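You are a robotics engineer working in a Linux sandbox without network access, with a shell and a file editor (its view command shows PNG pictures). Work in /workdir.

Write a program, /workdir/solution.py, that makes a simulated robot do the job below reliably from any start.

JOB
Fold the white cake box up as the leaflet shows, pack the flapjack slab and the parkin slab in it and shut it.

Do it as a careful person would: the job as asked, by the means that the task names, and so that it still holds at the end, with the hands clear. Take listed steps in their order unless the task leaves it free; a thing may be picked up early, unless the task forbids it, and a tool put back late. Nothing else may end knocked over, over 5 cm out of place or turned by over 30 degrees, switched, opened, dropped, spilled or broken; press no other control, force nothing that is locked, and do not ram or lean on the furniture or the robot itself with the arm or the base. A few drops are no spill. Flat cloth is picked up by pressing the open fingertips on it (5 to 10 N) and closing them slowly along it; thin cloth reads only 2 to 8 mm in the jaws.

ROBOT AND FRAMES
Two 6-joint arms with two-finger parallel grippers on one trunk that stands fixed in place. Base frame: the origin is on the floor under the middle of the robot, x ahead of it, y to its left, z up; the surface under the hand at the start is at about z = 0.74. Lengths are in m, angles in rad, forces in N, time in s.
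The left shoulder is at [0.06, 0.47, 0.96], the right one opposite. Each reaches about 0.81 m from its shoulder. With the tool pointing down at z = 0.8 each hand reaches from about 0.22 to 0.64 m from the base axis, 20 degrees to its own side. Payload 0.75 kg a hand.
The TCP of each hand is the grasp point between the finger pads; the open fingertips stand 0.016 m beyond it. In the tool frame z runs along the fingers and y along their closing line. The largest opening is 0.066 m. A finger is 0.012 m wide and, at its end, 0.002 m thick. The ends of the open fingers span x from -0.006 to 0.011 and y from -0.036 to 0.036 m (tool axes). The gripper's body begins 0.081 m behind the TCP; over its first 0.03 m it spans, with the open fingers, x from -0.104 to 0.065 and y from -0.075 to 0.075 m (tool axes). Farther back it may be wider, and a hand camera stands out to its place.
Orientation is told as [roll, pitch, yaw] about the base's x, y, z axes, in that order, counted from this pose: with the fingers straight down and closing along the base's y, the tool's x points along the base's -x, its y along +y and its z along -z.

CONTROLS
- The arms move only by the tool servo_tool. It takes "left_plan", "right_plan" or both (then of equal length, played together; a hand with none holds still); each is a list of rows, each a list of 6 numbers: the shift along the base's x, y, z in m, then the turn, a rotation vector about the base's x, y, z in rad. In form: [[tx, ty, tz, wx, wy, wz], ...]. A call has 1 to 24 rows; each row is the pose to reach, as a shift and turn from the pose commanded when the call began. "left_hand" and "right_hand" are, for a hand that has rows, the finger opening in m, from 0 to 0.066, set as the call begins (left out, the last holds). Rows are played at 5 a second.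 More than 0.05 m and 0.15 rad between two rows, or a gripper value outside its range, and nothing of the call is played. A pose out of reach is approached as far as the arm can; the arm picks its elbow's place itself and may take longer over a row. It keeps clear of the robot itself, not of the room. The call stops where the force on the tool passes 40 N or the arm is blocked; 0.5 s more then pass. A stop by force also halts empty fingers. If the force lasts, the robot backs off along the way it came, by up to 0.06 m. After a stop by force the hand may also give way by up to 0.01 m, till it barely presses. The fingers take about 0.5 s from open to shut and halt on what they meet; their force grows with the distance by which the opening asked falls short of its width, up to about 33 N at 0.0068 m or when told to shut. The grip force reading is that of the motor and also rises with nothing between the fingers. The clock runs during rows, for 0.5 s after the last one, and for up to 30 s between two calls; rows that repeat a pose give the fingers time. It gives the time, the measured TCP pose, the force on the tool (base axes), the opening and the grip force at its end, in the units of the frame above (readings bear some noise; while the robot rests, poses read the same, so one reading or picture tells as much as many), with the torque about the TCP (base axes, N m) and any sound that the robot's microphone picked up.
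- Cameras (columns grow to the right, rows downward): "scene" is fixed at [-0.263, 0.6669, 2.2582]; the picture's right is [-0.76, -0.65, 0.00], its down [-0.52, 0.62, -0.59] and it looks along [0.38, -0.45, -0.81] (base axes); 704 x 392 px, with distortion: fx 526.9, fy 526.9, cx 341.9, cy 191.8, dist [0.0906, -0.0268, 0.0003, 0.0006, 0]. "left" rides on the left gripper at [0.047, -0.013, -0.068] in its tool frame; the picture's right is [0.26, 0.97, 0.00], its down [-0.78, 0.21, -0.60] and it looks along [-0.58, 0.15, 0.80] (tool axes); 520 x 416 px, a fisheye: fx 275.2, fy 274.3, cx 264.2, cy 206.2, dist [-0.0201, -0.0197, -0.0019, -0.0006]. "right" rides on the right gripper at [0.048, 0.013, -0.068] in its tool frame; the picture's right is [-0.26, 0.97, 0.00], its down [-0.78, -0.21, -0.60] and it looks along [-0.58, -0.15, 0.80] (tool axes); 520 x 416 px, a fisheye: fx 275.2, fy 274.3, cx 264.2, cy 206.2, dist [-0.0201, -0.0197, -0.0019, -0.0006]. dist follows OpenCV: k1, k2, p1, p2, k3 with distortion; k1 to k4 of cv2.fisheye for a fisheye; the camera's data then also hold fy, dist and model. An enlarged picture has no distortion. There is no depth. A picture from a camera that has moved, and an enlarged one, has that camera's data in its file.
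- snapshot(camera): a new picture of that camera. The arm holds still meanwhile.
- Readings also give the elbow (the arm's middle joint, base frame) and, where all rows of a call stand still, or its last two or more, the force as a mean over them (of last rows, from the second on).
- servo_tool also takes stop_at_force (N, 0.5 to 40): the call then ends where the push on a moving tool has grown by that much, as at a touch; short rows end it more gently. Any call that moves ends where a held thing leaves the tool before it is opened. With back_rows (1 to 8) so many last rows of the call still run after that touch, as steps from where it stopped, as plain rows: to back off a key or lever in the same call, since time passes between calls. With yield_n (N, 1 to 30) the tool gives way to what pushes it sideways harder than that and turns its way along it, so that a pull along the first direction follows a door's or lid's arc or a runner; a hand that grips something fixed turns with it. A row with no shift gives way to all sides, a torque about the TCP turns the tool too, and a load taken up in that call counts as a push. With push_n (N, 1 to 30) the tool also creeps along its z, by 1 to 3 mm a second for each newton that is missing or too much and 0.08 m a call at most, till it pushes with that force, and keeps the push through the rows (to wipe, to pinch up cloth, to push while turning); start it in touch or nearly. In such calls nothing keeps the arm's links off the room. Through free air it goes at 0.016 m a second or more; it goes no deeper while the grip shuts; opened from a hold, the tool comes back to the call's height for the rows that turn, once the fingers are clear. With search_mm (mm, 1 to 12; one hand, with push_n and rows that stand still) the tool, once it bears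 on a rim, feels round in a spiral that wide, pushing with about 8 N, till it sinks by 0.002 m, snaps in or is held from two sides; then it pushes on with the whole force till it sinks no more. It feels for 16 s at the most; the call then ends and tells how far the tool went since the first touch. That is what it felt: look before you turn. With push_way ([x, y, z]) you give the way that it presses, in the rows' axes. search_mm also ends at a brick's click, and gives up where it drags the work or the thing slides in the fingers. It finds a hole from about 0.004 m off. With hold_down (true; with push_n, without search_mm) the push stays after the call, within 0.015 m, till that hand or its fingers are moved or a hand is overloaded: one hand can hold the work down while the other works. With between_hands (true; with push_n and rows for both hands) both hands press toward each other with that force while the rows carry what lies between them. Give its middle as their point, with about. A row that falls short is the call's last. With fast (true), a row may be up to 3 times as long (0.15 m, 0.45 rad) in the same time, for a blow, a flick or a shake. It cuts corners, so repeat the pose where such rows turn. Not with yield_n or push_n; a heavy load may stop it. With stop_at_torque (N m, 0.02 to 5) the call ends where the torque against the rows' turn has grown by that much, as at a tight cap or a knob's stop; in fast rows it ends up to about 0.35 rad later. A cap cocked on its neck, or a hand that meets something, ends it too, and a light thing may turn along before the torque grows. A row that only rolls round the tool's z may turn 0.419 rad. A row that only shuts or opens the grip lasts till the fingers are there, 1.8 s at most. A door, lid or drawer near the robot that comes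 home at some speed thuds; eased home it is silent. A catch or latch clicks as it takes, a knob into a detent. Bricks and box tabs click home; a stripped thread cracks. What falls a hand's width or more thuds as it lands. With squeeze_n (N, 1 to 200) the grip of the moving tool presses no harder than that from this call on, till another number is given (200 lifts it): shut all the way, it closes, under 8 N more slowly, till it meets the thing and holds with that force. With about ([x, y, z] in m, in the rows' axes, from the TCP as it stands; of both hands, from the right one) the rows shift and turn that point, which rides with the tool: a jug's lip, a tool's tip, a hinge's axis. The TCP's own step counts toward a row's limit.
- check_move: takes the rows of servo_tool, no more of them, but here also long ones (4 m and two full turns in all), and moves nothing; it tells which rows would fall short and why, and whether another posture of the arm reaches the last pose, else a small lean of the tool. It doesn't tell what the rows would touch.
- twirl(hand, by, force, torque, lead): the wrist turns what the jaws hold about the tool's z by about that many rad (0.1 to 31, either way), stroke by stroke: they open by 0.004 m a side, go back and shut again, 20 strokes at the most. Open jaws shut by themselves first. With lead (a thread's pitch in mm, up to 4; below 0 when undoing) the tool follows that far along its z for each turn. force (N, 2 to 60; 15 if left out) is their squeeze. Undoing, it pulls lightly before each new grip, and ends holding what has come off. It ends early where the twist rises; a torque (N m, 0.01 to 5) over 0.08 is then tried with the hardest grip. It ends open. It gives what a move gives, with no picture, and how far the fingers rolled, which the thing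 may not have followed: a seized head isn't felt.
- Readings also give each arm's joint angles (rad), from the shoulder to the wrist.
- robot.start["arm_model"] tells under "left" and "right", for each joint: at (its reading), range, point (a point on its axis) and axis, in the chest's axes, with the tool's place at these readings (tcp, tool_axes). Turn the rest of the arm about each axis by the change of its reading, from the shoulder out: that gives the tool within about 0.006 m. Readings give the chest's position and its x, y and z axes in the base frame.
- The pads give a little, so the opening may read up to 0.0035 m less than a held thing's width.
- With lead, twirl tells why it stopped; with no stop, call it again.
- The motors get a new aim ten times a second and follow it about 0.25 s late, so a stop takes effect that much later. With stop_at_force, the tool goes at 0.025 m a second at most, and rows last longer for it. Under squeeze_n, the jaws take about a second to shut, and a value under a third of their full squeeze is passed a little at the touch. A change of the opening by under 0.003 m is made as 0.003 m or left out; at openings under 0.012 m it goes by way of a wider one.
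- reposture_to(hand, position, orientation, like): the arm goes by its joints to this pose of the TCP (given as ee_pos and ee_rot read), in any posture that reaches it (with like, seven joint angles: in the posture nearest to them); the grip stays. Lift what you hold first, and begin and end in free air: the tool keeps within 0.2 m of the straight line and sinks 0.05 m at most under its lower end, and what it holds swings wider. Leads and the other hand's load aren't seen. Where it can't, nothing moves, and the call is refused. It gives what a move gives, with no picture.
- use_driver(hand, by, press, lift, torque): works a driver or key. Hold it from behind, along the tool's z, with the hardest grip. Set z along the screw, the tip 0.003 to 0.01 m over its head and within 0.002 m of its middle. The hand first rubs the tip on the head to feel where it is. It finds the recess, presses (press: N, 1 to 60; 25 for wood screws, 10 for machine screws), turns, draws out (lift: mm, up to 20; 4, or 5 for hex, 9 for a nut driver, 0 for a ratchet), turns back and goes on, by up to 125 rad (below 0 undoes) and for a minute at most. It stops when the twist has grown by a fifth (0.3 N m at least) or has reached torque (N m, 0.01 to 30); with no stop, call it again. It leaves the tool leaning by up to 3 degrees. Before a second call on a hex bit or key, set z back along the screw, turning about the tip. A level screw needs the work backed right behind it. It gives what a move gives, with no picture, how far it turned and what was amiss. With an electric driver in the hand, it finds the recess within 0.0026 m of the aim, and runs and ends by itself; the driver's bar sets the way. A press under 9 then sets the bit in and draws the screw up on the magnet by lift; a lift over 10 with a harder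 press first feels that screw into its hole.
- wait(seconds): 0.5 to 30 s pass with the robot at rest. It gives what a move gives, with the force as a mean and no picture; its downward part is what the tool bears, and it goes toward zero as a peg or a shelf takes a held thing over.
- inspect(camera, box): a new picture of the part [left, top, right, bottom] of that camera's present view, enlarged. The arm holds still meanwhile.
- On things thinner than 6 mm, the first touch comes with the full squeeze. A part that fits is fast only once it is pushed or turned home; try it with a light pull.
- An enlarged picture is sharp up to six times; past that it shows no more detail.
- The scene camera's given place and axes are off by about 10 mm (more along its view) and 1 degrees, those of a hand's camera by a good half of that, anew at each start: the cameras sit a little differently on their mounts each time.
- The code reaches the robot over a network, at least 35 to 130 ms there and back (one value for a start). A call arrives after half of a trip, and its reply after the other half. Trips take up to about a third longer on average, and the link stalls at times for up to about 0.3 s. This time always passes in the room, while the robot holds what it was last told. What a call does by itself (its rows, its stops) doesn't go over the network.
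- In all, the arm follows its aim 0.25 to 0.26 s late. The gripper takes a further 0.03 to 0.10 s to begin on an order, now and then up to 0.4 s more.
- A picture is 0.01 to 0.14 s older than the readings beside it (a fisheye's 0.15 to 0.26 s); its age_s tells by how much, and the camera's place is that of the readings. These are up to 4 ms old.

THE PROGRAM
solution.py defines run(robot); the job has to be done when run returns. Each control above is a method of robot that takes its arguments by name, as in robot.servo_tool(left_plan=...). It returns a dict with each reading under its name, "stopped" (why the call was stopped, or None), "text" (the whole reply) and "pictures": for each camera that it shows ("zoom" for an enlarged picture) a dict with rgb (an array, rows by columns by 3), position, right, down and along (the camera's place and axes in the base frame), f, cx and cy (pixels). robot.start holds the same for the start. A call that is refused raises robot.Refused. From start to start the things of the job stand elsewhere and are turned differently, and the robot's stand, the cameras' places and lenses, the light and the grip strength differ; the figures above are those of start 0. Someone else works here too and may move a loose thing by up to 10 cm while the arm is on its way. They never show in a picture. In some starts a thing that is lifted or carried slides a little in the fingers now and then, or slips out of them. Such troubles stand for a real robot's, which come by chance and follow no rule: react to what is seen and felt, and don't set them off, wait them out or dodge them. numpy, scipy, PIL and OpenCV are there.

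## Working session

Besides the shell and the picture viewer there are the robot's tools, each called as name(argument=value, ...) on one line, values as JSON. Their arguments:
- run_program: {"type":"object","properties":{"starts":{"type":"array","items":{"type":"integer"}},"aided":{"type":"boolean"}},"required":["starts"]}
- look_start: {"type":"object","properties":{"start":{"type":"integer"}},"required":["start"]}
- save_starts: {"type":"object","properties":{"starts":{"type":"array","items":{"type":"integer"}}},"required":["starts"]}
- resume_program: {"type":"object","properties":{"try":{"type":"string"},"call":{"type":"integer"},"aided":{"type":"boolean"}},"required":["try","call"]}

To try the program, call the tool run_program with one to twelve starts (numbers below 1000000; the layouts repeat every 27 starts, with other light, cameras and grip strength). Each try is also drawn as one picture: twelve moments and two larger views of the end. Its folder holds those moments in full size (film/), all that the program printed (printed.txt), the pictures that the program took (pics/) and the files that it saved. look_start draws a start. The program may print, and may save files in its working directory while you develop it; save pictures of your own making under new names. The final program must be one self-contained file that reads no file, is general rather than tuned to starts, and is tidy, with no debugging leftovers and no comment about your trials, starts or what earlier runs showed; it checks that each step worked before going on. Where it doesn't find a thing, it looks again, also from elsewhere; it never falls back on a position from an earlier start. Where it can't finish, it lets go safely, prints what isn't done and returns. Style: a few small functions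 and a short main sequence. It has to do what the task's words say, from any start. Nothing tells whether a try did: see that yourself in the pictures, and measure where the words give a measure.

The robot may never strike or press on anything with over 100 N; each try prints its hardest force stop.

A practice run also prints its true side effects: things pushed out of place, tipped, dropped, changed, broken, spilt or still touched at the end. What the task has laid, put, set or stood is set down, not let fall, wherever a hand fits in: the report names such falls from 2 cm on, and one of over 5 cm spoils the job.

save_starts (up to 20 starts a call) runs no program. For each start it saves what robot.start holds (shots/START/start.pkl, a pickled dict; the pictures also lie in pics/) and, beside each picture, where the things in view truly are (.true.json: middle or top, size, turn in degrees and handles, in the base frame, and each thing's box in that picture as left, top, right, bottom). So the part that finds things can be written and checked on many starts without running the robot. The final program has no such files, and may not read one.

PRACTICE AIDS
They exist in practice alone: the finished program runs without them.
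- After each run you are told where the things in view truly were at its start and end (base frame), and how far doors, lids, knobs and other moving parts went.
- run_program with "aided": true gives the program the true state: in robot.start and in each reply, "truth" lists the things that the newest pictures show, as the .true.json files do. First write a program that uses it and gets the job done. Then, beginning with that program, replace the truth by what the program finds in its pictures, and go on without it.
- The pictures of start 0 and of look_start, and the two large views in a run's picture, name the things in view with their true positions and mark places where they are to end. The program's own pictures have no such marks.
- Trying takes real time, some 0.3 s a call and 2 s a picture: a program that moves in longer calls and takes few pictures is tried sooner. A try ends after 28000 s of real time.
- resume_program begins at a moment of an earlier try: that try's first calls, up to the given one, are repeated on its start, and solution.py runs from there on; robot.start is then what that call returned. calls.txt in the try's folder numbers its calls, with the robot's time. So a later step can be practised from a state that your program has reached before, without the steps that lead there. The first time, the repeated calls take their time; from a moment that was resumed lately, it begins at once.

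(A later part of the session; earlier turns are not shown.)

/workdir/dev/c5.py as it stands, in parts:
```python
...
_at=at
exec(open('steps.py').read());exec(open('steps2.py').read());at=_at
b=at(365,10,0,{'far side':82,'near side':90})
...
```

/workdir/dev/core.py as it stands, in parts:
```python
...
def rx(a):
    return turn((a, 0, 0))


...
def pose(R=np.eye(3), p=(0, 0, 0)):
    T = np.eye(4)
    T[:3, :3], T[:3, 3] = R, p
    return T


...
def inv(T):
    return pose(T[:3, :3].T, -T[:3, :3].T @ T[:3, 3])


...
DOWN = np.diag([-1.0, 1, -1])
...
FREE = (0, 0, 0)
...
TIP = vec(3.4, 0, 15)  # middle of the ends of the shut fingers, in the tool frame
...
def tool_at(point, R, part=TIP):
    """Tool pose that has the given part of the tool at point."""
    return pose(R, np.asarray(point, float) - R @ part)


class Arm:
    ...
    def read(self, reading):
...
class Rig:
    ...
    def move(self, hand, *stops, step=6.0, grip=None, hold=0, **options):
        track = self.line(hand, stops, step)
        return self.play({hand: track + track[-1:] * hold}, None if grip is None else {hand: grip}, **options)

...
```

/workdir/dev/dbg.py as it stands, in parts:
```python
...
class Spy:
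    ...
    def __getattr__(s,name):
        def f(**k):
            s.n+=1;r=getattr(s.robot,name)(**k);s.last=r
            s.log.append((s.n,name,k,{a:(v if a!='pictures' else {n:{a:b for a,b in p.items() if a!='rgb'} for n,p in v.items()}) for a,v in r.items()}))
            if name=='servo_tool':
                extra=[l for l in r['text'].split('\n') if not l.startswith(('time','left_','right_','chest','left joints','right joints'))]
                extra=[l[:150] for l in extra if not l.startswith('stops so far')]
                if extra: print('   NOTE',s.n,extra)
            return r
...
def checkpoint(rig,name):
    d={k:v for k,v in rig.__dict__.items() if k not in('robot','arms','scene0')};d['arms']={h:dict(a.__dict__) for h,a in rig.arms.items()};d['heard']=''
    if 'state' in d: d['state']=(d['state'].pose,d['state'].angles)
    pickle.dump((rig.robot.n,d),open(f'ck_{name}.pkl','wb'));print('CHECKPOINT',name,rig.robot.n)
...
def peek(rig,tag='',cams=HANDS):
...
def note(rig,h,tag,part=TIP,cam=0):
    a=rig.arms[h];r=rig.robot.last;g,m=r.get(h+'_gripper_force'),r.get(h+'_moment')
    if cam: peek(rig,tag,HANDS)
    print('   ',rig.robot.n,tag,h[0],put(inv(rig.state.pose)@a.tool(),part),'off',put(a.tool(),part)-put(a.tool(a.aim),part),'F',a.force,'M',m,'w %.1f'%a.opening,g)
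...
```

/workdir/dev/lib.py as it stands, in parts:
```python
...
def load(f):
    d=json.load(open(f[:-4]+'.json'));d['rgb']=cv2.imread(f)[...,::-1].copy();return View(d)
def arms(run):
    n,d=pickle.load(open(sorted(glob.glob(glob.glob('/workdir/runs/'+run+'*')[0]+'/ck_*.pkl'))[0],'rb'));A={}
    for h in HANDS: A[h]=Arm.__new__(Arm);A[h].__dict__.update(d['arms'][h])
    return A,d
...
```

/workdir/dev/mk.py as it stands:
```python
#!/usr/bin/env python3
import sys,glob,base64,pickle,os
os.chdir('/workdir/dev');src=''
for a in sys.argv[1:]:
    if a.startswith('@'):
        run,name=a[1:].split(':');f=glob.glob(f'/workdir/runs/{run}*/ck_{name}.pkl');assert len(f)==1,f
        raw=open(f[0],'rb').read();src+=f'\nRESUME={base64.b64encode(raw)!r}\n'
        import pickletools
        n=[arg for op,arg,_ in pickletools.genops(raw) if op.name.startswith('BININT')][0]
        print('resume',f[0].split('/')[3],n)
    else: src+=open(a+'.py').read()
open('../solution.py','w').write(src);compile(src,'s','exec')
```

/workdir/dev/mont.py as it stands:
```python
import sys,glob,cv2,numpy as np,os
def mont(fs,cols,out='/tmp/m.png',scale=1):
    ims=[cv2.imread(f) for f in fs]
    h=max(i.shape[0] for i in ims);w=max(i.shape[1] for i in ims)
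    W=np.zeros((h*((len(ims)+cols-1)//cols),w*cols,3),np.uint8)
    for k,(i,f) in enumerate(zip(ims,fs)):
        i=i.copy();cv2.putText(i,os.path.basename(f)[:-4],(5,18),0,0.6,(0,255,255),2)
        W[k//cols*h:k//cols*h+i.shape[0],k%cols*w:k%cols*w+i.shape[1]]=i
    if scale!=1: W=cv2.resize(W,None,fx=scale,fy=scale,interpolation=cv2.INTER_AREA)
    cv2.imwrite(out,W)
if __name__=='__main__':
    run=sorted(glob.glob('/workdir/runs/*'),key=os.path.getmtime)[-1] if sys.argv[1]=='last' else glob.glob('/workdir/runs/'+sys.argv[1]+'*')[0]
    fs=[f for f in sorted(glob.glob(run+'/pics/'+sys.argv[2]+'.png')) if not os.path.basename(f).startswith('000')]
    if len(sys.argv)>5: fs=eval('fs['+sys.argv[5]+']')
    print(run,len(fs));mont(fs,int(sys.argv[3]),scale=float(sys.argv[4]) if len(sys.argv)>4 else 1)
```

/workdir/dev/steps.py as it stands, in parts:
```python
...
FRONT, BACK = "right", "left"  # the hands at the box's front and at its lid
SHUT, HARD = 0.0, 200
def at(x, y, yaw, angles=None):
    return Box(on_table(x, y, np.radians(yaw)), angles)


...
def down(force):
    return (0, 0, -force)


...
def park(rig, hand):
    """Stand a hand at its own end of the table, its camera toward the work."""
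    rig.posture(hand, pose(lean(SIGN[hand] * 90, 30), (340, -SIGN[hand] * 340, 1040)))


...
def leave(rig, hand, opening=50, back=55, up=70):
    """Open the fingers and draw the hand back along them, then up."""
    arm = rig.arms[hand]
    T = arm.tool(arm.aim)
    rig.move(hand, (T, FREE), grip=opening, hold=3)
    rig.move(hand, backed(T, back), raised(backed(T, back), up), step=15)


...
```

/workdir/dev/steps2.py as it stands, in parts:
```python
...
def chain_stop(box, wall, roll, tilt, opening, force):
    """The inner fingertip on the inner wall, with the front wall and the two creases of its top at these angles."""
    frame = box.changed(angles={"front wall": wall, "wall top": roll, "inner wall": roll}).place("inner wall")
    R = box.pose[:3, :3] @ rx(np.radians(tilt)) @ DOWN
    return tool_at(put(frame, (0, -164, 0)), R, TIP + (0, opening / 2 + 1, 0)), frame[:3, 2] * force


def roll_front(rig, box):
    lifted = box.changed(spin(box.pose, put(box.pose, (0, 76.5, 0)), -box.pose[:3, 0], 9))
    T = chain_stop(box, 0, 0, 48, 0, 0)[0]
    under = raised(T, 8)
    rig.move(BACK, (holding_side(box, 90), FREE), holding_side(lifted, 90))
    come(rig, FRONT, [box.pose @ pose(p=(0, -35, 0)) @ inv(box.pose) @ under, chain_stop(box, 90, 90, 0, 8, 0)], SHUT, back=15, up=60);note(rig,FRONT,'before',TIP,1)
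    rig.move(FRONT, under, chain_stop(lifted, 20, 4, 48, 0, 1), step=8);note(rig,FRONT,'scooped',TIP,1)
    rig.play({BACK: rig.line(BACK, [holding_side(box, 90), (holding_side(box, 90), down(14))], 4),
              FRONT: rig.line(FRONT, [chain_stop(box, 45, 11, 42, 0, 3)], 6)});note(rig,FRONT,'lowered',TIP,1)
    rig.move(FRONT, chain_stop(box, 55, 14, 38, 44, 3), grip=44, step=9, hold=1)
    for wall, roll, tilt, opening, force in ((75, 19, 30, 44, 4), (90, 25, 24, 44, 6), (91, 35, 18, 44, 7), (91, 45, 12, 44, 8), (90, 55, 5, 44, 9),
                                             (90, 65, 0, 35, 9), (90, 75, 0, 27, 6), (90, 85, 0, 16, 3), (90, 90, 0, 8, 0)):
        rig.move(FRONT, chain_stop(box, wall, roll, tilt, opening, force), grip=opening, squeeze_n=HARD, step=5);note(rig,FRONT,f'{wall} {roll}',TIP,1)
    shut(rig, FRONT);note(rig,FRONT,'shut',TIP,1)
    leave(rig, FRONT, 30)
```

resume_program(try="030_start11", call=177, aided=true)

```text
start 11: the program ran to its end; ended at 392 s after 30 calls; force stops 0; side effects: bake box inner is still touched; bake box left side is still touched; picture: runs/031_start11/film.png
truly, at the start (base frame, m): white cake box middle [0.336, 0.004, 0.741], turned 1.0 degrees; flapjack slab middle [0.413, -0.319, 0.75], turned -60.0 degrees; white cake box inside top [0.336, 0.006, 0.743], turned 1.0 degrees; parkin slab middle [0.545, 0.309, 0.75], turned 88.0 degrees; white cake box back wall middle [0.333, 0.105, 0.741], turned to -0.0 degrees (shut 90.0, open 0.0); white cake box lid middle [0.331, 0.2, 0.741], turned to 0.0 degrees (shut 90.0, open 0.0); white cake box left back ear middle [0.228, 0.102, 0.741], turned to 0.0 degrees (shut 90.0, open 0.0); white cake box right back ear middle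 [0.439, 0.107, 0.741], turned to 0.0 degrees (shut 90.0, open 0.0); white cake box left lid wing middle [0.236, 0.201, 0.741], turned to 0.0 degrees (shut 90.0, open 0.0); white cake box right lid wing middle [0.427, 0.206, 0.741], turned to 0.0 degrees (shut 90.0, open 0.0); white cake box lid flap middle [0.329, 0.291, 0.741], turned to 0.0 degrees (shut 90.0, open 0.0); white cake box left side middle [0.23, 0.002, 0.741], turned to -0.0 degrees (shut 90.0, open 0.0); white cake box right side middle [0.441, 0.007, 0.741], turned to -0.0 degrees (shut 90.0, open 0.0); white cake box left front ear middle [0.232, -0.101, 0.741], turned to -0.0 degrees (shut 90.0, open 0.0); white cake box front wall middle [0.338, -0.097, 0.741], turned to -0.0 degrees (shut 90.0, open 0.0); white cake box wall top middle [0.338, -0.124, 0.741], turned to -0.0 degrees (shut 90.0, open 0.0)
truly, at the end (base frame, m): white cake box middle [0.374, 0.015, 0.741], turned 1.0 degrees; flapjack slab middle [0.569, -0.451, 0.75], turned 0.0 degrees; white cake box inside top [0.374, 0.017, 0.743], turned 1.0 degrees; parkin slab middle [0.545, 0.309, 0.75], turned 88.0 degrees; white cake box left side middle [0.293, 0.013, 0.766], turned to 90.0 degrees (shut 90.0, open 0.0); white cake box inner wall middle [0.377, -0.094, 0.812], turned to 7.0 degrees (shut 90.0, open 0.0); white cake box wall top middle [0.377, -0.087, 0.786], turned to 8.1 degrees (shut 90.0, open 0.0); white cake box left back ear middle [0.29, 0.114, 0.765], turned to -1.0 degrees (shut 90.0, open 0.0); white cake box front wall middle [0.376, -0.074, 0.762], turned to 59.9 degrees (shut 90.0, open 0.0); white cake box right front ear middle [0.438, -0.063, 0.773], turned to 78.0 degrees (shut 90.0, open 0.0);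 white cake box left front ear middle [0.324, -0.06, 0.766], turned to 87.9 degrees (shut 90.0, open 0.0); white cake box back wall middle [0.372, 0.116, 0.742], turned to 0.0 degrees (shut 90.0, open 0.0); white cake box right side middle [0.463, 0.017, 0.765], turned to 72.3 degrees (shut 90.0, open 0.0); white cake box left lid wing middle [0.275, 0.212, 0.742], turned to 0.2 degrees (shut 90.0, open 0.0); white cake box right back ear middle [0.462, 0.117, 0.764], turned to -1.0 degrees (shut 90.0, open 0.0); white cake box lid middle [0.37, 0.211, 0.742], turned to -0.0 degrees (shut 90.0, open 0.0)
truly, parts that move: white cake box back wall turns from 90 (shut) to 0 (open) degrees: -0 at the start, -0 to 2.5 on the way, 0 at the end; white cake box lid turns from 90 (shut) to 0 (open) degrees: 0 at the start, 0 to 5.1 on the way, -0 at the end; white cake box left back ear turns from 90 (shut) to 0 (open) degrees: 0 at the start, -1.1 to 0 on the way, -1 at the end; white cake box right back ear turns from 90 (shut) to 0 (open) degrees: 0 at the start, -1 to 0 on the way, -1 at the end; white cake box left lid wing turns from 90 (shut) to 0 (open) degrees: 0 at the start, 0 to 0.2 on the way, 0.2 at the end; white cake box right lid wing turns from 90 (shut) to 0 (open) degrees: 0 at the start, 0 to 1.4 on the way, 1.4 at the end; white cake box lid flap turns from 90 (shut) to 0 (open) degrees: 0 at the start, 0 to 0.5 on the way, 0.5 at the end; white cake box left side turns from 90 (shut) to 0 (open) degrees: -0 at the start, -0 to 90.2 on the way, 90 at the end
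{'name': 'flapjack slab', 'centre': [0.413, -0.319, 0.75], 'size': [0.11, 0.05, 0.02], 'yaw': -60.0, 'tilt': 0, 'foot_top_z': [0.74, 0.76]}
    188 slab r [  38.6 -329.5    5.5] off [1.2 1.1 0.5] F [-0.1  0.1  0.2] M [0.03, 0.05, -0.03] w 48.5 4.5
    189 carried r [ 193.5 -462.6   14.4] off [-0.6 -0.6 -0.6] F [-6.3  0.2  0.7] M [-0.01, -0.09, -0.03] w 48.5 4.3
CHECKPOINT fears 193
200 before | R=72 Rf=75 inner=1 back=2 lid=5 Rw=1? L=90 Lf=80 | [372.4  10.8  14.3] [-7.3  0.3 -0.8]
    200 before r [   5.2 -196.8  -32.5] off [0. 0. 0.] F [-2.  -0.9  0.4] M [0.07, -0.01, 0.03] w 0.0 0.0
203 scooped | R=72 Rf=75 front=22 top=9 inner=8 back=2 lid=5 Rw=1? L=89 Lf=81 | [374.   11.9  15.3] [-7.8  0.1 -0.1]
    203 scooped r [   3.4 -157.3   30.8] off [ 2.3 -0.9 -3.2] F [-0.1 -2.  -5.2] M [0.07, 0.01, 0.04] w 0.0 0.0
206 lowered | R=72 Rf=75 front=47 top=9 inner=8 Rw=1? L=90 Lf=87 | [374.4  15.1   0. ] [0.  0.  1.2]
    206 lowered r [   2.2 -132.3   71.5] off [4.5 1.  1.6] F [-2.4 -5.   2.1] M [-0.08, -0.03, -0.04] w 0.0 0.0
Traceback (most recent call last):
  File "solution.py", line 849, in run
    try: f(rig)
         ~^^^^^
  File "solution.py", line 888, in run
    roll_front(rig,at(375,11,0,{**b.angles,'near side':90}));park(rig,FRONT);b=peek(rig,'front');checkpoint(rig,'front')
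    ~~~~~~~~~~^^^^^^^^^^^^^^^^^^^^^^^^^^^^^^^^^^^^^^^^^^^^^^
  File "solution.py", line 776, in roll_front
    rig.move(FRONT, chain_stop(box, wall, roll, tilt, opening, force), grip=opening, squeeze_n=HARD, step=5);note(rig,FRONT,f'{wall} {roll}',TIP,1)
    ~~~~~~~~^^^^^^^^^^^^^^^^^^^^^^^^^^^^^^^^^^^^^^^^^^^^^^^^^^^^^^^^^^^^^^^^^^^^^^^^^^^^^^^^^^^^^^^^^^^^^^^^
  File "solution.py", line 320, in move
    track = self.line(hand, stops, step)
  File "solution.py", line 291, in line
    raise Failed(f"the {hand} arm cannot reach its work")
<run_path>.Failed: the right arm cannot reach its work
```

```bash
cd /workdir/dev; python3 - <<'E'
s=open('steps2.py').read()
s=s.replace("@ inv(box.pose) @ under], SHUT","@ inv(box.pose) @ under, chain_stop(box, 90, 90, 0, 8, 0)], SHUT")
open('steps2.py','w').write(s)
E
cat > e18.py <<'E'
@guarded
def run(rig):
    b=rig.state
    roll_front(rig,at(375,11,0,{**b.angles,'near side':90}));park(rig,FRONT);b=peek(rig,'front');checkpoint(rig,'front')
E
./mk.py core see box track steps steps2 slab dbg @031:fears e18
```

```text
resume 031_start11 193
```

resume_program(try="031_start11", call=193, aided=true)

```text
start 11: the program ran to its end; ended at 412 s after 50 calls; force stops 0; side effects: bake box left side is still touched; picture: runs/032_start11/film.png
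truly, at the start (base frame, m): white cake box middle [0.336, 0.004, 0.741], turned 1.0 degrees; flapjack slab middle [0.413, -0.319, 0.75], turned -60.0 degrees; white cake box inside top [0.336, 0.006, 0.743], turned 1.0 degrees; parkin slab middle [0.545, 0.309, 0.75], turned 88.0 degrees; white cake box back wall middle [0.333, 0.105, 0.741], turned to -0.0 degrees (shut 90.0, open 0.0); white cake box lid middle [0.331, 0.2, 0.741], turned to 0.0 degrees (shut 90.0, open 0.0); white cake box left back ear middle [0.228, 0.102, 0.741], turned to 0.0 degrees (shut 90.0, open 0.0); white cake box right back ear middle [0.439, 0.107, 0.741], turned to 0.0 degrees (shut 90.0, open 0.0); white cake box left lid wing middle [0.236, 0.201, 0.741], turned to 0.0 degrees (shut 90.0, open 0.0); white cake box right lid wing middle [0.427, 0.206, 0.741], turned to 0.0 degrees (shut 90.0, open 0.0); white cake box lid flap middle [0.329, 0.291, 0.741], turned to 0.0 degrees (shut 90.0, open 0.0); white cake box left side middle [0.23, 0.002, 0.741], turned to -0.0 degrees (shut 90.0, open 0.0); white cake box right side middle [0.441, 0.007, 0.741], turned to -0.0 degrees (shut 90.0, open 0.0); white cake box left front ear middle [0.232, -0.101, 0.741], turned to -0.0 degrees (shut 90.0, open 0.0); white cake box front wall middle [0.338, -0.097, 0.741], turned to -0.0 degrees (shut 90.0, open 0.0); white cake box wall top middle [0.338, -0.124, 0.741], turned to -0.0 degrees (shut 90.0, open 0.0)
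truly, at the end (base frame, m): white cake box middle [0.374, 0.01, 0.741], turned -1.0 degrees; flapjack slab middle [0.569, -0.451, 0.75], turned 0.0 degrees; white cake box inside top [0.374, 0.012, 0.743], turned -1.0 degrees; parkin slab middle [0.545, 0.309, 0.75], turned 88.0 degrees; white cake box left side middle [0.292, 0.011, 0.766], turned to 89.6 degrees (shut 90.0, open 0.0); white cake box left back ear middle [0.293, 0.112, 0.765], turned to -0.9 degrees (shut 90.0, open 0.0); white cake box left front ear middle [0.32, -0.064, 0.766], turned to 86.9 degrees (shut 90.0, open 0.0); white cake box back wall middle [0.375, 0.111, 0.742], turned to 0.0 degrees (shut 90.0, open 0.0); white cake box inner wall middle [0.372, -0.075, 0.799], turned to 39.5 degrees (shut 90.0, open 0.0); white cake box front wall middle [0.372, -0.082, 0.76], turned to 50.9 degrees (shut 90.0, open 0.0); white cake box wall top middle [0.372, -0.096, 0.782], turned to 54.6 degrees (shut 90.0, open 0.0); white cake box right side middle [0.458, 0.009, 0.765], turned to 82.1 degrees (shut 90.0, open 0.0); white cake box right front ear middle [0.429, -0.068, 0.769], turned to 81.0 degrees (shut 90.0, open 0.0); white cake box left lid wing middle [0.281, 0.211, 0.742], turned to 0.2 degrees (shut 90.0, open 0.0); white cake box right back ear middle [0.46, 0.109, 0.765], turned to -1.0 degrees (shut 90.0, open 0.0); white cake box lid middle [0.376, 0.207, 0.742], turned to -0.0 degrees (shut 90.0, open 0.0)
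truly, parts that move: white cake box back wall turns from 90 (shut) to 0 (open) degrees: -0 at the start, -0 to 2.5 on the way, 0 at the end; white cake box lid turns from 90 (shut) to 0 (open) degrees: 0 at the start, 0 to 5.3 on the way, -0 at the end; white cake box left back ear turns from 90 (shut) to 0 (open) degrees: 0 at the start, -1 to 0 on the way, -0.9 at the end; white cake box right back ear turns from 90 (shut) to 0 (open) degrees: 0 at the start, -1 to 0 on the way, -1 at the end; white cake box left lid wing turns from 90 (shut) to 0 (open) degrees: 0 at the start, 0 to 0.2 on the way, 0.2 at the end; white cake box right lid wing turns from 90 (shut) to 0 (open) degrees: 0 at the start, 0 to 0 on the way, 0 at the end; white cake box lid flap turns from 90 (shut) to 0 (open) degrees: 0 at the start, 0 to 0 on the way, 0 at the end; white cake box left side turns from 90 (shut) to 0 (open) degrees: -0 at the start, -0 to 90.8 on the way, 89.6 at the end
f [ 0.  -2.  -4.1] F [ 0.5 -1.7 -5.3] M [0.02, -0.06, 0.0] w 0.0 0.0
207 lowered | R=72 Rf=75 front=46 top=10 inner=8 Rw=1? L=91 Lf=88 | [373.7  14.6   0. ] [0.  0.  0.9]
    207 lowered r [   0.6 -132.9   70. ] off [ 1.5 -0.1  0.1] F [-1.8 -3.8  1.2] M [-0.06, -0.01, 0.0] w 0.0 0.1
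211 75 19 | R=72 Rf=87 front=83 top=7 inner=6 Rw=1? L=90 Lf=89 | [373.9  14.4   0. ] [0.  0.  0.9]
    211 75 19 r [  -0.7 -102.    72.3] off [-0.3 -1.6 -1.5] F [-2.8 -5.5  1.9] M [0.01, -0.04, 0.0] w 43.9 0.1
214 90 25 | R=73 Rf=99 front=91 top=33 inner=12 Rw=1? L=90 Lf=90 | [373.9  14.4   0. ] [0.  0.  0.9]
    214 90 25 r [ -1.1 -76.8  64.2] off [-1.  -2.8 -4.3] F [-3.8 -6.9  3.7] M [0.1, 0.01, 0.02] w 43.8 0.1
217 91 35 | R=80 Rf=106 front=91 top=58 inner=12 Rw=1? L=90 Lf=90 | [373.9  14.4   0. ] [0.  0.  0.9]
    217 91 35 r [ -1.  -68.7  54.8] off [-1.  -2.1 -5.2] F [-3.3 -6.8  6. ] M [0.1, 0.07, 0.05] w 44.0 0.0
220 91 45 | R=89 Rf=102 front=90 top=83 inner=12 Rw=1? L=90 Lf=90 | [373.9  14.4   0. ] [0.  0.  0.9]
    220 91 45 r [ -0.9 -66.6  44. ] off [-1.  -2.7 -6.4] F [-2.1 -3.9  5.6] M [0.18, -0.01, 0.0] w 44.2 0.4
223 90 55 | R=90 Rf=91 front=90 top=98 inner=20 Rw=1? L=90 Lf=90 | [374.1  14.4   0. ] [0.  0.  0.9]
    223 90 55 r [ -1.2 -69.7  36.3] off [-1.  -3.7 -5.4] F [-2.7 -2.7  7.3] M [0.24, 0.0, 0.01] w 44.3 1.1
226 90 65 | R=90 Rf=90 front=90 top=98 inner=46 Rw=1? L=90 Lf=90 | [373.8  13.    0. ] [0.  0.  0.2]
    226 90 65 r [ -0.2 -69.6  27.4] off [-1.2 -4.7 -5.1] F [-2.7 -2.9  5.1] M [0.21, 0.05, 0.0] w 35.8 1.0
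229 90 75 | R=90 Rf=90 front=90 top=98 inner=59 Rw=1? L=90 Lf=90 | [373.5  11.3   0. ] [ 0.   0.  -0.4]
    229 90 75 r [ -0.3 -69.2  20.7] off [-2.3 -2.  -3. ] F [0.3 3.9 5.5] M [0.03, 0.04, -0.09] w 27.1 1.2
232 90 85 | R=90 Rf=90 front=89 top=96 inner=63 Rw=1? L=90 Lf=90 | [373.5  10.3   0. ] [ 0.   0.  -0.9]
    232 90 85 r [ -0.4 -67.6  20.3] off [-2.9  3.4  2.1] F [2.7 7.3 3.6] M [0.03, 0.02, -0.11] w 19.8 18.4
235 90 90 | R=90 Rf=90 front=89 top=89 inner=73 Rw=1? L=90 Lf=90 | [373.5  10.3   0. ] [ 0.   0.  -0.9]
    235 90 90 r [  0.  -68.2  20.4] off [-2.5  4.5  3.5] F [2.7 4.2 1.3] M [0.28, 0.3, 0.02] w 18.1 27.9
238 shut | R=90 Rf=90 front=89 top=89 inner=74 Rw=1? L=90 Lf=90 | [373.5  10.3   0. ] [ 0.   0.  -0.8]
    238 shut r [  0.  -68.3  20.4] off [-2.4  4.4  3.5] F [1.6 3.5 0.3] M [0.32, 0.21, 0.04] w 17.9 27.5
243 front | R=82 Rf=81 front=51 top=55 inner=40 Rw=1? L=90 Lf=87 | [373.5  10.2   0. ] [ 0.   0.  -0.8]
CHECKPOINT front 243
```

```bash
cd /workdir/dev; python3 - <<'E'
s=open('steps2.py').read()
i=s.index("    for wall, roll, tilt, opening, force in")
s=s[:i]+'''    rig.move(FRONT, *[chain_stop(box, wall, roll, tilt, 44, force) for wall, roll, tilt, force in
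                      ((75, 19, 30, 4), (90, 25, 24, 5), (91, 35, 18, 6), (91, 45, 12, 6), (90, 55, 5, 6))], step=5)
    rig.move(FRONT, chain_stop(box, 90, 65, 0, 35, 6), grip=35, squeeze_n=HARD, step=5)
'''
open('steps2.py','w').write(s)
s=open('dbg.py').read()
s=s.replace("extra=[l[:150] for l in extra if not l.startswith('stops so far')]","extra=[l[:200] for l in extra if not l.startswith('stops so far')]")
open('dbg.py','w').write(s)
E
cat > e18.py <<'E'
@guarded
def run(rig):
    box=at(375,11,0,{**rig.state.angles,'near side':90})
    roll_front(rig,box);checkpoint(rig,'r65')
    def P(w,z,tilt=0): return box.pose@tool_at((0,-78,z),rx(np.radians(tilt))@DOWN,TIP-(0,w/2,0))
    rig.move(FRONT,(P(28,15),down(2)),grip=28,step=5);note(rig,FRONT,'28',TIP,1)
    rig.move(FRONT,(P(20,10),FREE),grip=0,step=5,hold=3);note(rig,FRONT,'low',TIP,1)
    for t in (6,12,18):
        rig.move(FRONT,P(rig.arms[FRONT].opening,10,t),step=5,hold=2);note(rig,FRONT,f'tilt {t}',TIP,1)
    rig.move(FRONT,P(rig.arms[FRONT].opening,10,0),step=5,hold=2);note(rig,FRONT,f'tilt 0',TIP,1)
    leave(rig,FRONT,30);park(rig,FRONT);b=peek(rig,'front');checkpoint(rig,'front')
E
./mk.py core see box track steps steps2 slab dbg @031:fears e18
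```

```text
resume 031_start11 193
```

resume_program(try="031_start11", call=193, aided=true)

```text
start 11: the program ran to its end; ended at 414 s after 39 calls; force stops 0; side effects: bake box left side is still touched; picture: runs/033_start11/film.png
truly, at the start (base frame, m): white cake box middle [0.336, 0.004, 0.741], turned 1.0 degrees; flapjack slab middle [0.413, -0.319, 0.75], turned -60.0 degrees; white cake box inside top [0.336, 0.006, 0.743], turned 1.0 degrees; parkin slab middle [0.545, 0.309, 0.75], turned 88.0 degrees; white cake box back wall middle [0.333, 0.105, 0.741], turned to -0.0 degrees (shut 90.0, open 0.0); white cake box lid middle [0.331, 0.2, 0.741], turned to 0.0 degrees (shut 90.0, open 0.0); white cake box left back ear middle [0.228, 0.102, 0.741], turned to 0.0 degrees (shut 90.0, open 0.0); white cake box right back ear middle [0.439, 0.107, 0.741], turned to 0.0 degrees (shut 90.0, open 0.0); white cake box left lid wing middle [0.236, 0.201, 0.741], turned to 0.0 degrees (shut 90.0, open 0.0); white cake box right lid wing middle [0.427, 0.206, 0.741], turned to 0.0 degrees (shut 90.0, open 0.0); white cake box lid flap middle [0.329, 0.291, 0.741], turned to 0.0 degrees (shut 90.0, open 0.0); white cake box left side middle [0.23, 0.002, 0.741], turned to -0.0 degrees (shut 90.0, open 0.0); white cake box right side middle [0.441, 0.007, 0.741], turned to -0.0 degrees (shut 90.0, open 0.0); white cake box left front ear middle [0.232, -0.101, 0.741], turned to -0.0 degrees (shut 90.0, open 0.0); white cake box front wall middle [0.338, -0.097, 0.741], turned to -0.0 degrees (shut 90.0, open 0.0); white cake box wall top middle [0.338, -0.124, 0.741], turned to -0.0 degrees (shut 90.0, open 0.0)
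truly, at the end (base frame, m): white cake box middle [0.375, 0.013, 0.741], turned 0.0 degrees; flapjack slab middle [0.569, -0.451, 0.75], turned 0.0 degrees; white cake box inside top [0.375, 0.014, 0.743], turned 0.0 degrees; parkin slab middle [0.545, 0.309, 0.75], turned 88.0 degrees; white cake box left side middle [0.294, 0.013, 0.766], turned to 89.9 degrees (shut 90.0, open 0.0); white cake box left back ear middle [0.293, 0.113, 0.765], turned to -0.9 degrees (shut 90.0, open 0.0); white cake box left front ear middle [0.323, -0.061, 0.766], turned to 89.6 degrees (shut 90.0, open 0.0); white cake box back wall middle [0.375, 0.114, 0.741], turned to 0.0 degrees (shut 90.0, open 0.0); white cake box inner wall middle [0.375, -0.057, 0.767], turned to 101.6 degrees (shut 90.0, open 0.0); white cake box wall top middle [0.375, -0.061, 0.79], turned to 77.3 degrees (shut 90.0, open 0.0); white cake box front wall middle [0.375, -0.064, 0.766], turned to 89.6 degrees (shut 90.0, open 0.0); white cake box right side middle [0.457, 0.013, 0.766], turned to 88.6 degrees (shut 90.0, open 0.0); white cake box left lid wing middle [0.28, 0.212, 0.742], turned to 0.3 degrees (shut 90.0, open 0.0); white cake box right back ear middle [0.458, 0.113, 0.765], turned to -1.0 degrees (shut 90.0, open 0.0); white cake box lid middle [0.375, 0.209, 0.742], turned to -0.0 degrees (shut 90.0, open 0.0); white cake box right lid wing middle [0.47, 0.212, 0.742], turned to 1.3 degrees (shut 90.0, open 0.0)
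truly, parts that move: white cake box back wall turns from 90 (shut) to 0 (open) degrees: -0 at the start, -0 to 2.5 on the way, 0 at the end; white cake box lid turns from 90 (shut) to 0 (open) degrees: 0 at the start, 0 to 5.3 on the way, -0 at the end; white cake box left back ear turns from 90 (shut) to 0 (open) degrees: 0 at the start, -1 to 0 on the way, -0.9 at the end; white cake box right back ear turns from 90 (shut) to 0 (open) degrees: 0 at the start, -1 to 0 on the way, -1 at the end; white cake box left lid wing turns from 90 (shut) to 0 (open) degrees: 0 at the start, 0 to 0.3 on the way, 0.3 at the end; white cake box right lid wing turns from 90 (shut) to 0 (open) degrees: 0 at the start, 0 to 1.3 on the way, 1.3 at the end; white cake box lid flap turns from 90 (shut) to 0 (open) degrees: 0 at the start, 0 to 0 on the way, 0 at the end; white cake box left side turns from 90 (shut) to 0 (open) degrees: -0 at the start, -0 to 91 on the way, 89.9 at the end
200 before | R=72 Rf=75 inner=1 back=2 lid=5 Rw=1? L=90 Lf=80 | [372.4  10.6  14.6] [-7.5  0.1 -0.8]
    200 before r [   5.4 -196.5  -32.9] off [0. 0. 0.] F [-1.3 -0.2  1.4] M [-0.07, 0.0, -0.04] w 0.0 0.1
203 scooped | R=72 Rf=75 front=23 top=9 inner=7 back=2 lid=5 Rw=1? L=89 Lf=81 | [373.6  11.5  15.8] [-7.9 -0.1 -0.3]
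    203 scooped r [   2.3 -155.2   28.9] off [ 0.1  0.6 -4.4] F [ 0.3 -0.4 -6.1] M [0.0, -0.02, -0.01] w 0.0 0.0
206 lowered | R=72 Rf=75 front=47 top=9 inner=8 Rw=1? L=91 Lf=88 | [374.2  15.8   0. ] [0.  0.  1.2]
    206 lowered r [  -0.6 -132.5   71. ] off [1.4 1.5 1.1] F [-3.  -4.5  1.8] M [-0.06, -0.04, -0.03] w 0.0 0.0
CHECKPOINT r65 209
212 28 | R=90 Rf=90 front=90 top=98 inner=50 Rw=1? L=90 Lf=90 | [374.4  13.    0. ] [0.  0.  0.1]
    212 28 r [  0.5 -63.3  18.8] off [0.  2.7 3.8] F [ 0.4 -1.1  7.4] M [-0.07, 0.07, -0.04] w 28.4 2.5
215 low | R=90 Rf=90 front=89 top=94 inner=66 Rw=1? L=90 Lf=90 | [374.5  13.3   0. ] [0.  0.  0.4]
    215 low r [  0.8 -67.4  17.7] off [0.7 3.  7.7] F [-0.8 -0.5 12.2] M [0.19, 0.16, -0.1] w 20.0 30.4
218 tilt 6 | R=89 Rf=90 front=89 top=76 inner=94 Rw=1? L=90 Lf=90 | [374.6  13.4   0. ] [0.  0.  0.4]
    218 tilt 6 r [  0.8 -70.1  18.4] off [0.9 0.4 7.3] F [ 0.8 -1.7  4.4] M [0.02, 0.23, 0.08] w 13.8 28.7
221 tilt 12 | R=89 Rf=90 front=90 top=70 inner=107 Rw=1? L=90 Lf=90 | [374.6  13.6   0. ] [0.  0.  0.4]
    221 tilt 12 r [  1.  -71.2  18.4] off [1.1 2.7 7. ] F [2.6 3.2 2.5] M [-1.07, 0.12, -0.1] w 11.9 33.3
224 tilt 18 | R=89 Rf=90 front=89 top=67 inner=104 Rw=1? L=90 Lf=90 | [374.7  13.3   0. ] [0.  0.  0.2]
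    224 tilt 18 r [  1.2 -69.8  18.2] off [1.3 4.8 6.3] F [4.3 6.1 2.7] M [-1.18, 0.02, -0.09] w 15.4 32.7
227 tilt 0 | R=89 Rf=90 front=90 top=75 inner=105 Rw=1? L=90 Lf=90 | [375.   12.9   0. ] [0.  0.  0.1]
    227 tilt 0 r [  1.3 -72.5  15.9] off [ 1.4 -0.3  5.9] F [ -6.2 -10.2   8.8] M [0.05, 0.12, 0.03] w 8.3 30.4
232 front | R=89 Rf=90 front=90 top=77 inner=102 Rw=1? L=90 Lf=90 | [375.1  12.8   0. ] [ 0.  0. -0.]
CHECKPOINT front 232
```

```bash
cd /workdir/dev; python3 - <<'E'
import pickle
L=pickle.load(open('../runs/033_start11/log.pkl','rb'))
for n,name,k,r in L:
    if n in (216,219): print(n,list(r.keys()));print(r['text'])
for n,name,k,r in L:
    if n==232:
        for t in r['truth']:
            if any(w in t['name'] for w in ('inner','top','front wall')) or t['name']=='white cake box': print(t)
E
python3 mont.py 033 '*right' 3 0.8 '[-5:]'
```

```text
216 ['stopped', 'text', 'time', 'left_ee_pos', 'left_ee_rot', 'left_ft_force', 'left_mean force', 'left_moment', 'left_opening', 'left_gripper_force', 'left_joint angles', 'left_elbow', 'right_ee_pos', 'right_ee_rot', 'right_ft_force', 'right_mean force', 'right_moment', 'right_opening', 'right_gripper_force', 'right_joint angles', 'right_elbow', "right joints allow a turn about the tool's z of", 'chest position', 'chest axes', 'truth', 'pictures']
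time: 399.7
left_ee_pos: [0.2971, 0.0401, 0.7723]
left_ee_rot: [0.009, 0.577, 1.555]
left_ft_force: [-2.7, 6.1, 16.6]
left_mean force: [-2.35, 5.47, 16.4]
left_moment: [-0.05, 0.01, 0.17]
left_opening: 0.0018
left_gripper_force: 33.0
left_joint angles: [0.929, 0.59, 0.0, 1.888, 1.089, 0.396, 1.508]
left_elbow: [0.19, 0.2969, 1.1762]
right_ee_pos: [0.3798, -0.0602, 0.7748]
right_ee_rot: [0.105, -0.003, 0.007]
right_ft_force: [0.8, -1.7, 4.4]
right_mean force: [0.13, -0.67, 5.11]
right_moment: [0.02, 0.23, 0.08]
right_opening: 0.0138
right_gripper_force: 28.7
right_joint angles: [0.883, 0.764, 0.0, 1.375, 0.08, 0.92, 0.829]
right_elbow: [0.219, -0.2761, 1.135]
right joints allow a turn about the tool's z of: [2.094, -3.84]
chest position: [-0.0002, 0.0001, 0.96]
chest axes: [[1.0, 0.0, 0.0003], [0.0, 1.0, 0.0], [-0.0003, 0.0, 1.0]]
219 ['stopped', 'text', 'time', 'left_ee_pos', 'left_ee_rot', 'left_ft_force', 'left_mean force', 'left_moment', 'left_opening', 'left_gripper_force', 'left_joint angles', 'left_elbow', 'right_ee_pos', 'right_ee_rot', 'right_ft_force', 'right_mean force', 'right_moment', 'right_opening', 'right_gripper_force', 'right_joint angles', 'right_elbow', "right joints allow a turn about the tool's z of", 'chest position', 'chest axes', 'truth', 'pictures']
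time: 401.8
left_ee_pos: [0.297, 0.04, 0.7723]
left_ee_rot: [0.009, 0.577, 1.554]
left_ft_force: [-2.7, 5.1, 16.3]
left_mean force: [-2.02, 4.28, 15.92]
left_moment: [-0.09, 0.03, 0.12]
left_opening: 0.0018
left_gripper_force: 33.1
left_joint angles: [0.929, 0.59, 0.0, 1.888, 1.089, 0.396, 1.508]
left_elbow: [0.19, 0.2969, 1.1762]
right_ee_pos: [0.3798, -0.0627, 0.7746]
right_ee_rot: [0.213, -0.011, 0.012]
right_ft_force: [2.6, 3.2, 2.5]
right_mean force: [3.14, 3.8, 3.25]
right_moment: [-1.07, 0.12, -0.1]
right_opening: 0.0119
right_gripper_force: 33.3
right_joint angles: [0.853, 0.717, 0.0, 1.484, 0.192, 0.784, 0.714]
right_elbow: [0.219, -0.288, 1.147]
right joints allow a turn about the tool's z of: [2.269, -3.665]
chest position: [-0.0001, 0.0002, 0.96]
chest axes: [[1.0, 0.0, 0.0002], [0.0, 1.0, -0.0001], [-0.0002, 0.0001, 1.0]]
{'name': 'white cake box', 'centre': [0.375, 0.013, 0.741], 'size': [0.163, 0.153, 0.003], 'yaw': 0.0, 'tilt': 0, 'foot_top_z': [0.74, 0.743]}
{'name': 'white cake box inner wall', 'centre': [0.375, -0.057, 0.767], 'handles': [[0.375, -0.057, 0.752]], 'moves': 'turns', 'axis': [-1.0, 0.0, 0.0], 'pivot': [0.375, -0.058, 0.791], 'now': 101.6, 'shut_open': [90.0, 0.0]}
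{'name': 'white cake box wall top', 'centre': [0.375, -0.061, 0.79], 'moves': 'turns', 'axis': [-1.0, 0.0, 0.0], 'pivot': [0.375, -0.064, 0.79], 'now': 77.3, 'shut_open': [90.0, 0.0]}
{'name': 'white cake box front wall', 'centre': [0.375, -0.064, 0.766], 'moves': 'turns', 'axis': [-1.0, 0.0, 0.0], 'pivot': [0.375, -0.064, 0.742], 'now': 89.6, 'shut_open': [90.0, 0.0]}Traceback (most recent call last):
  File "/workdir/dev/mont.py", line 14, in <module>
    if len(sys.argv)>5: fs=eval('fs['+sys.argv[5]+']')
                           ~~~~^^^^^^^^^^^^^^^^^^^^^^^
  File "<string>", line 1
    fs[[-5:]]
          ^
SyntaxError: invalid syntax
```

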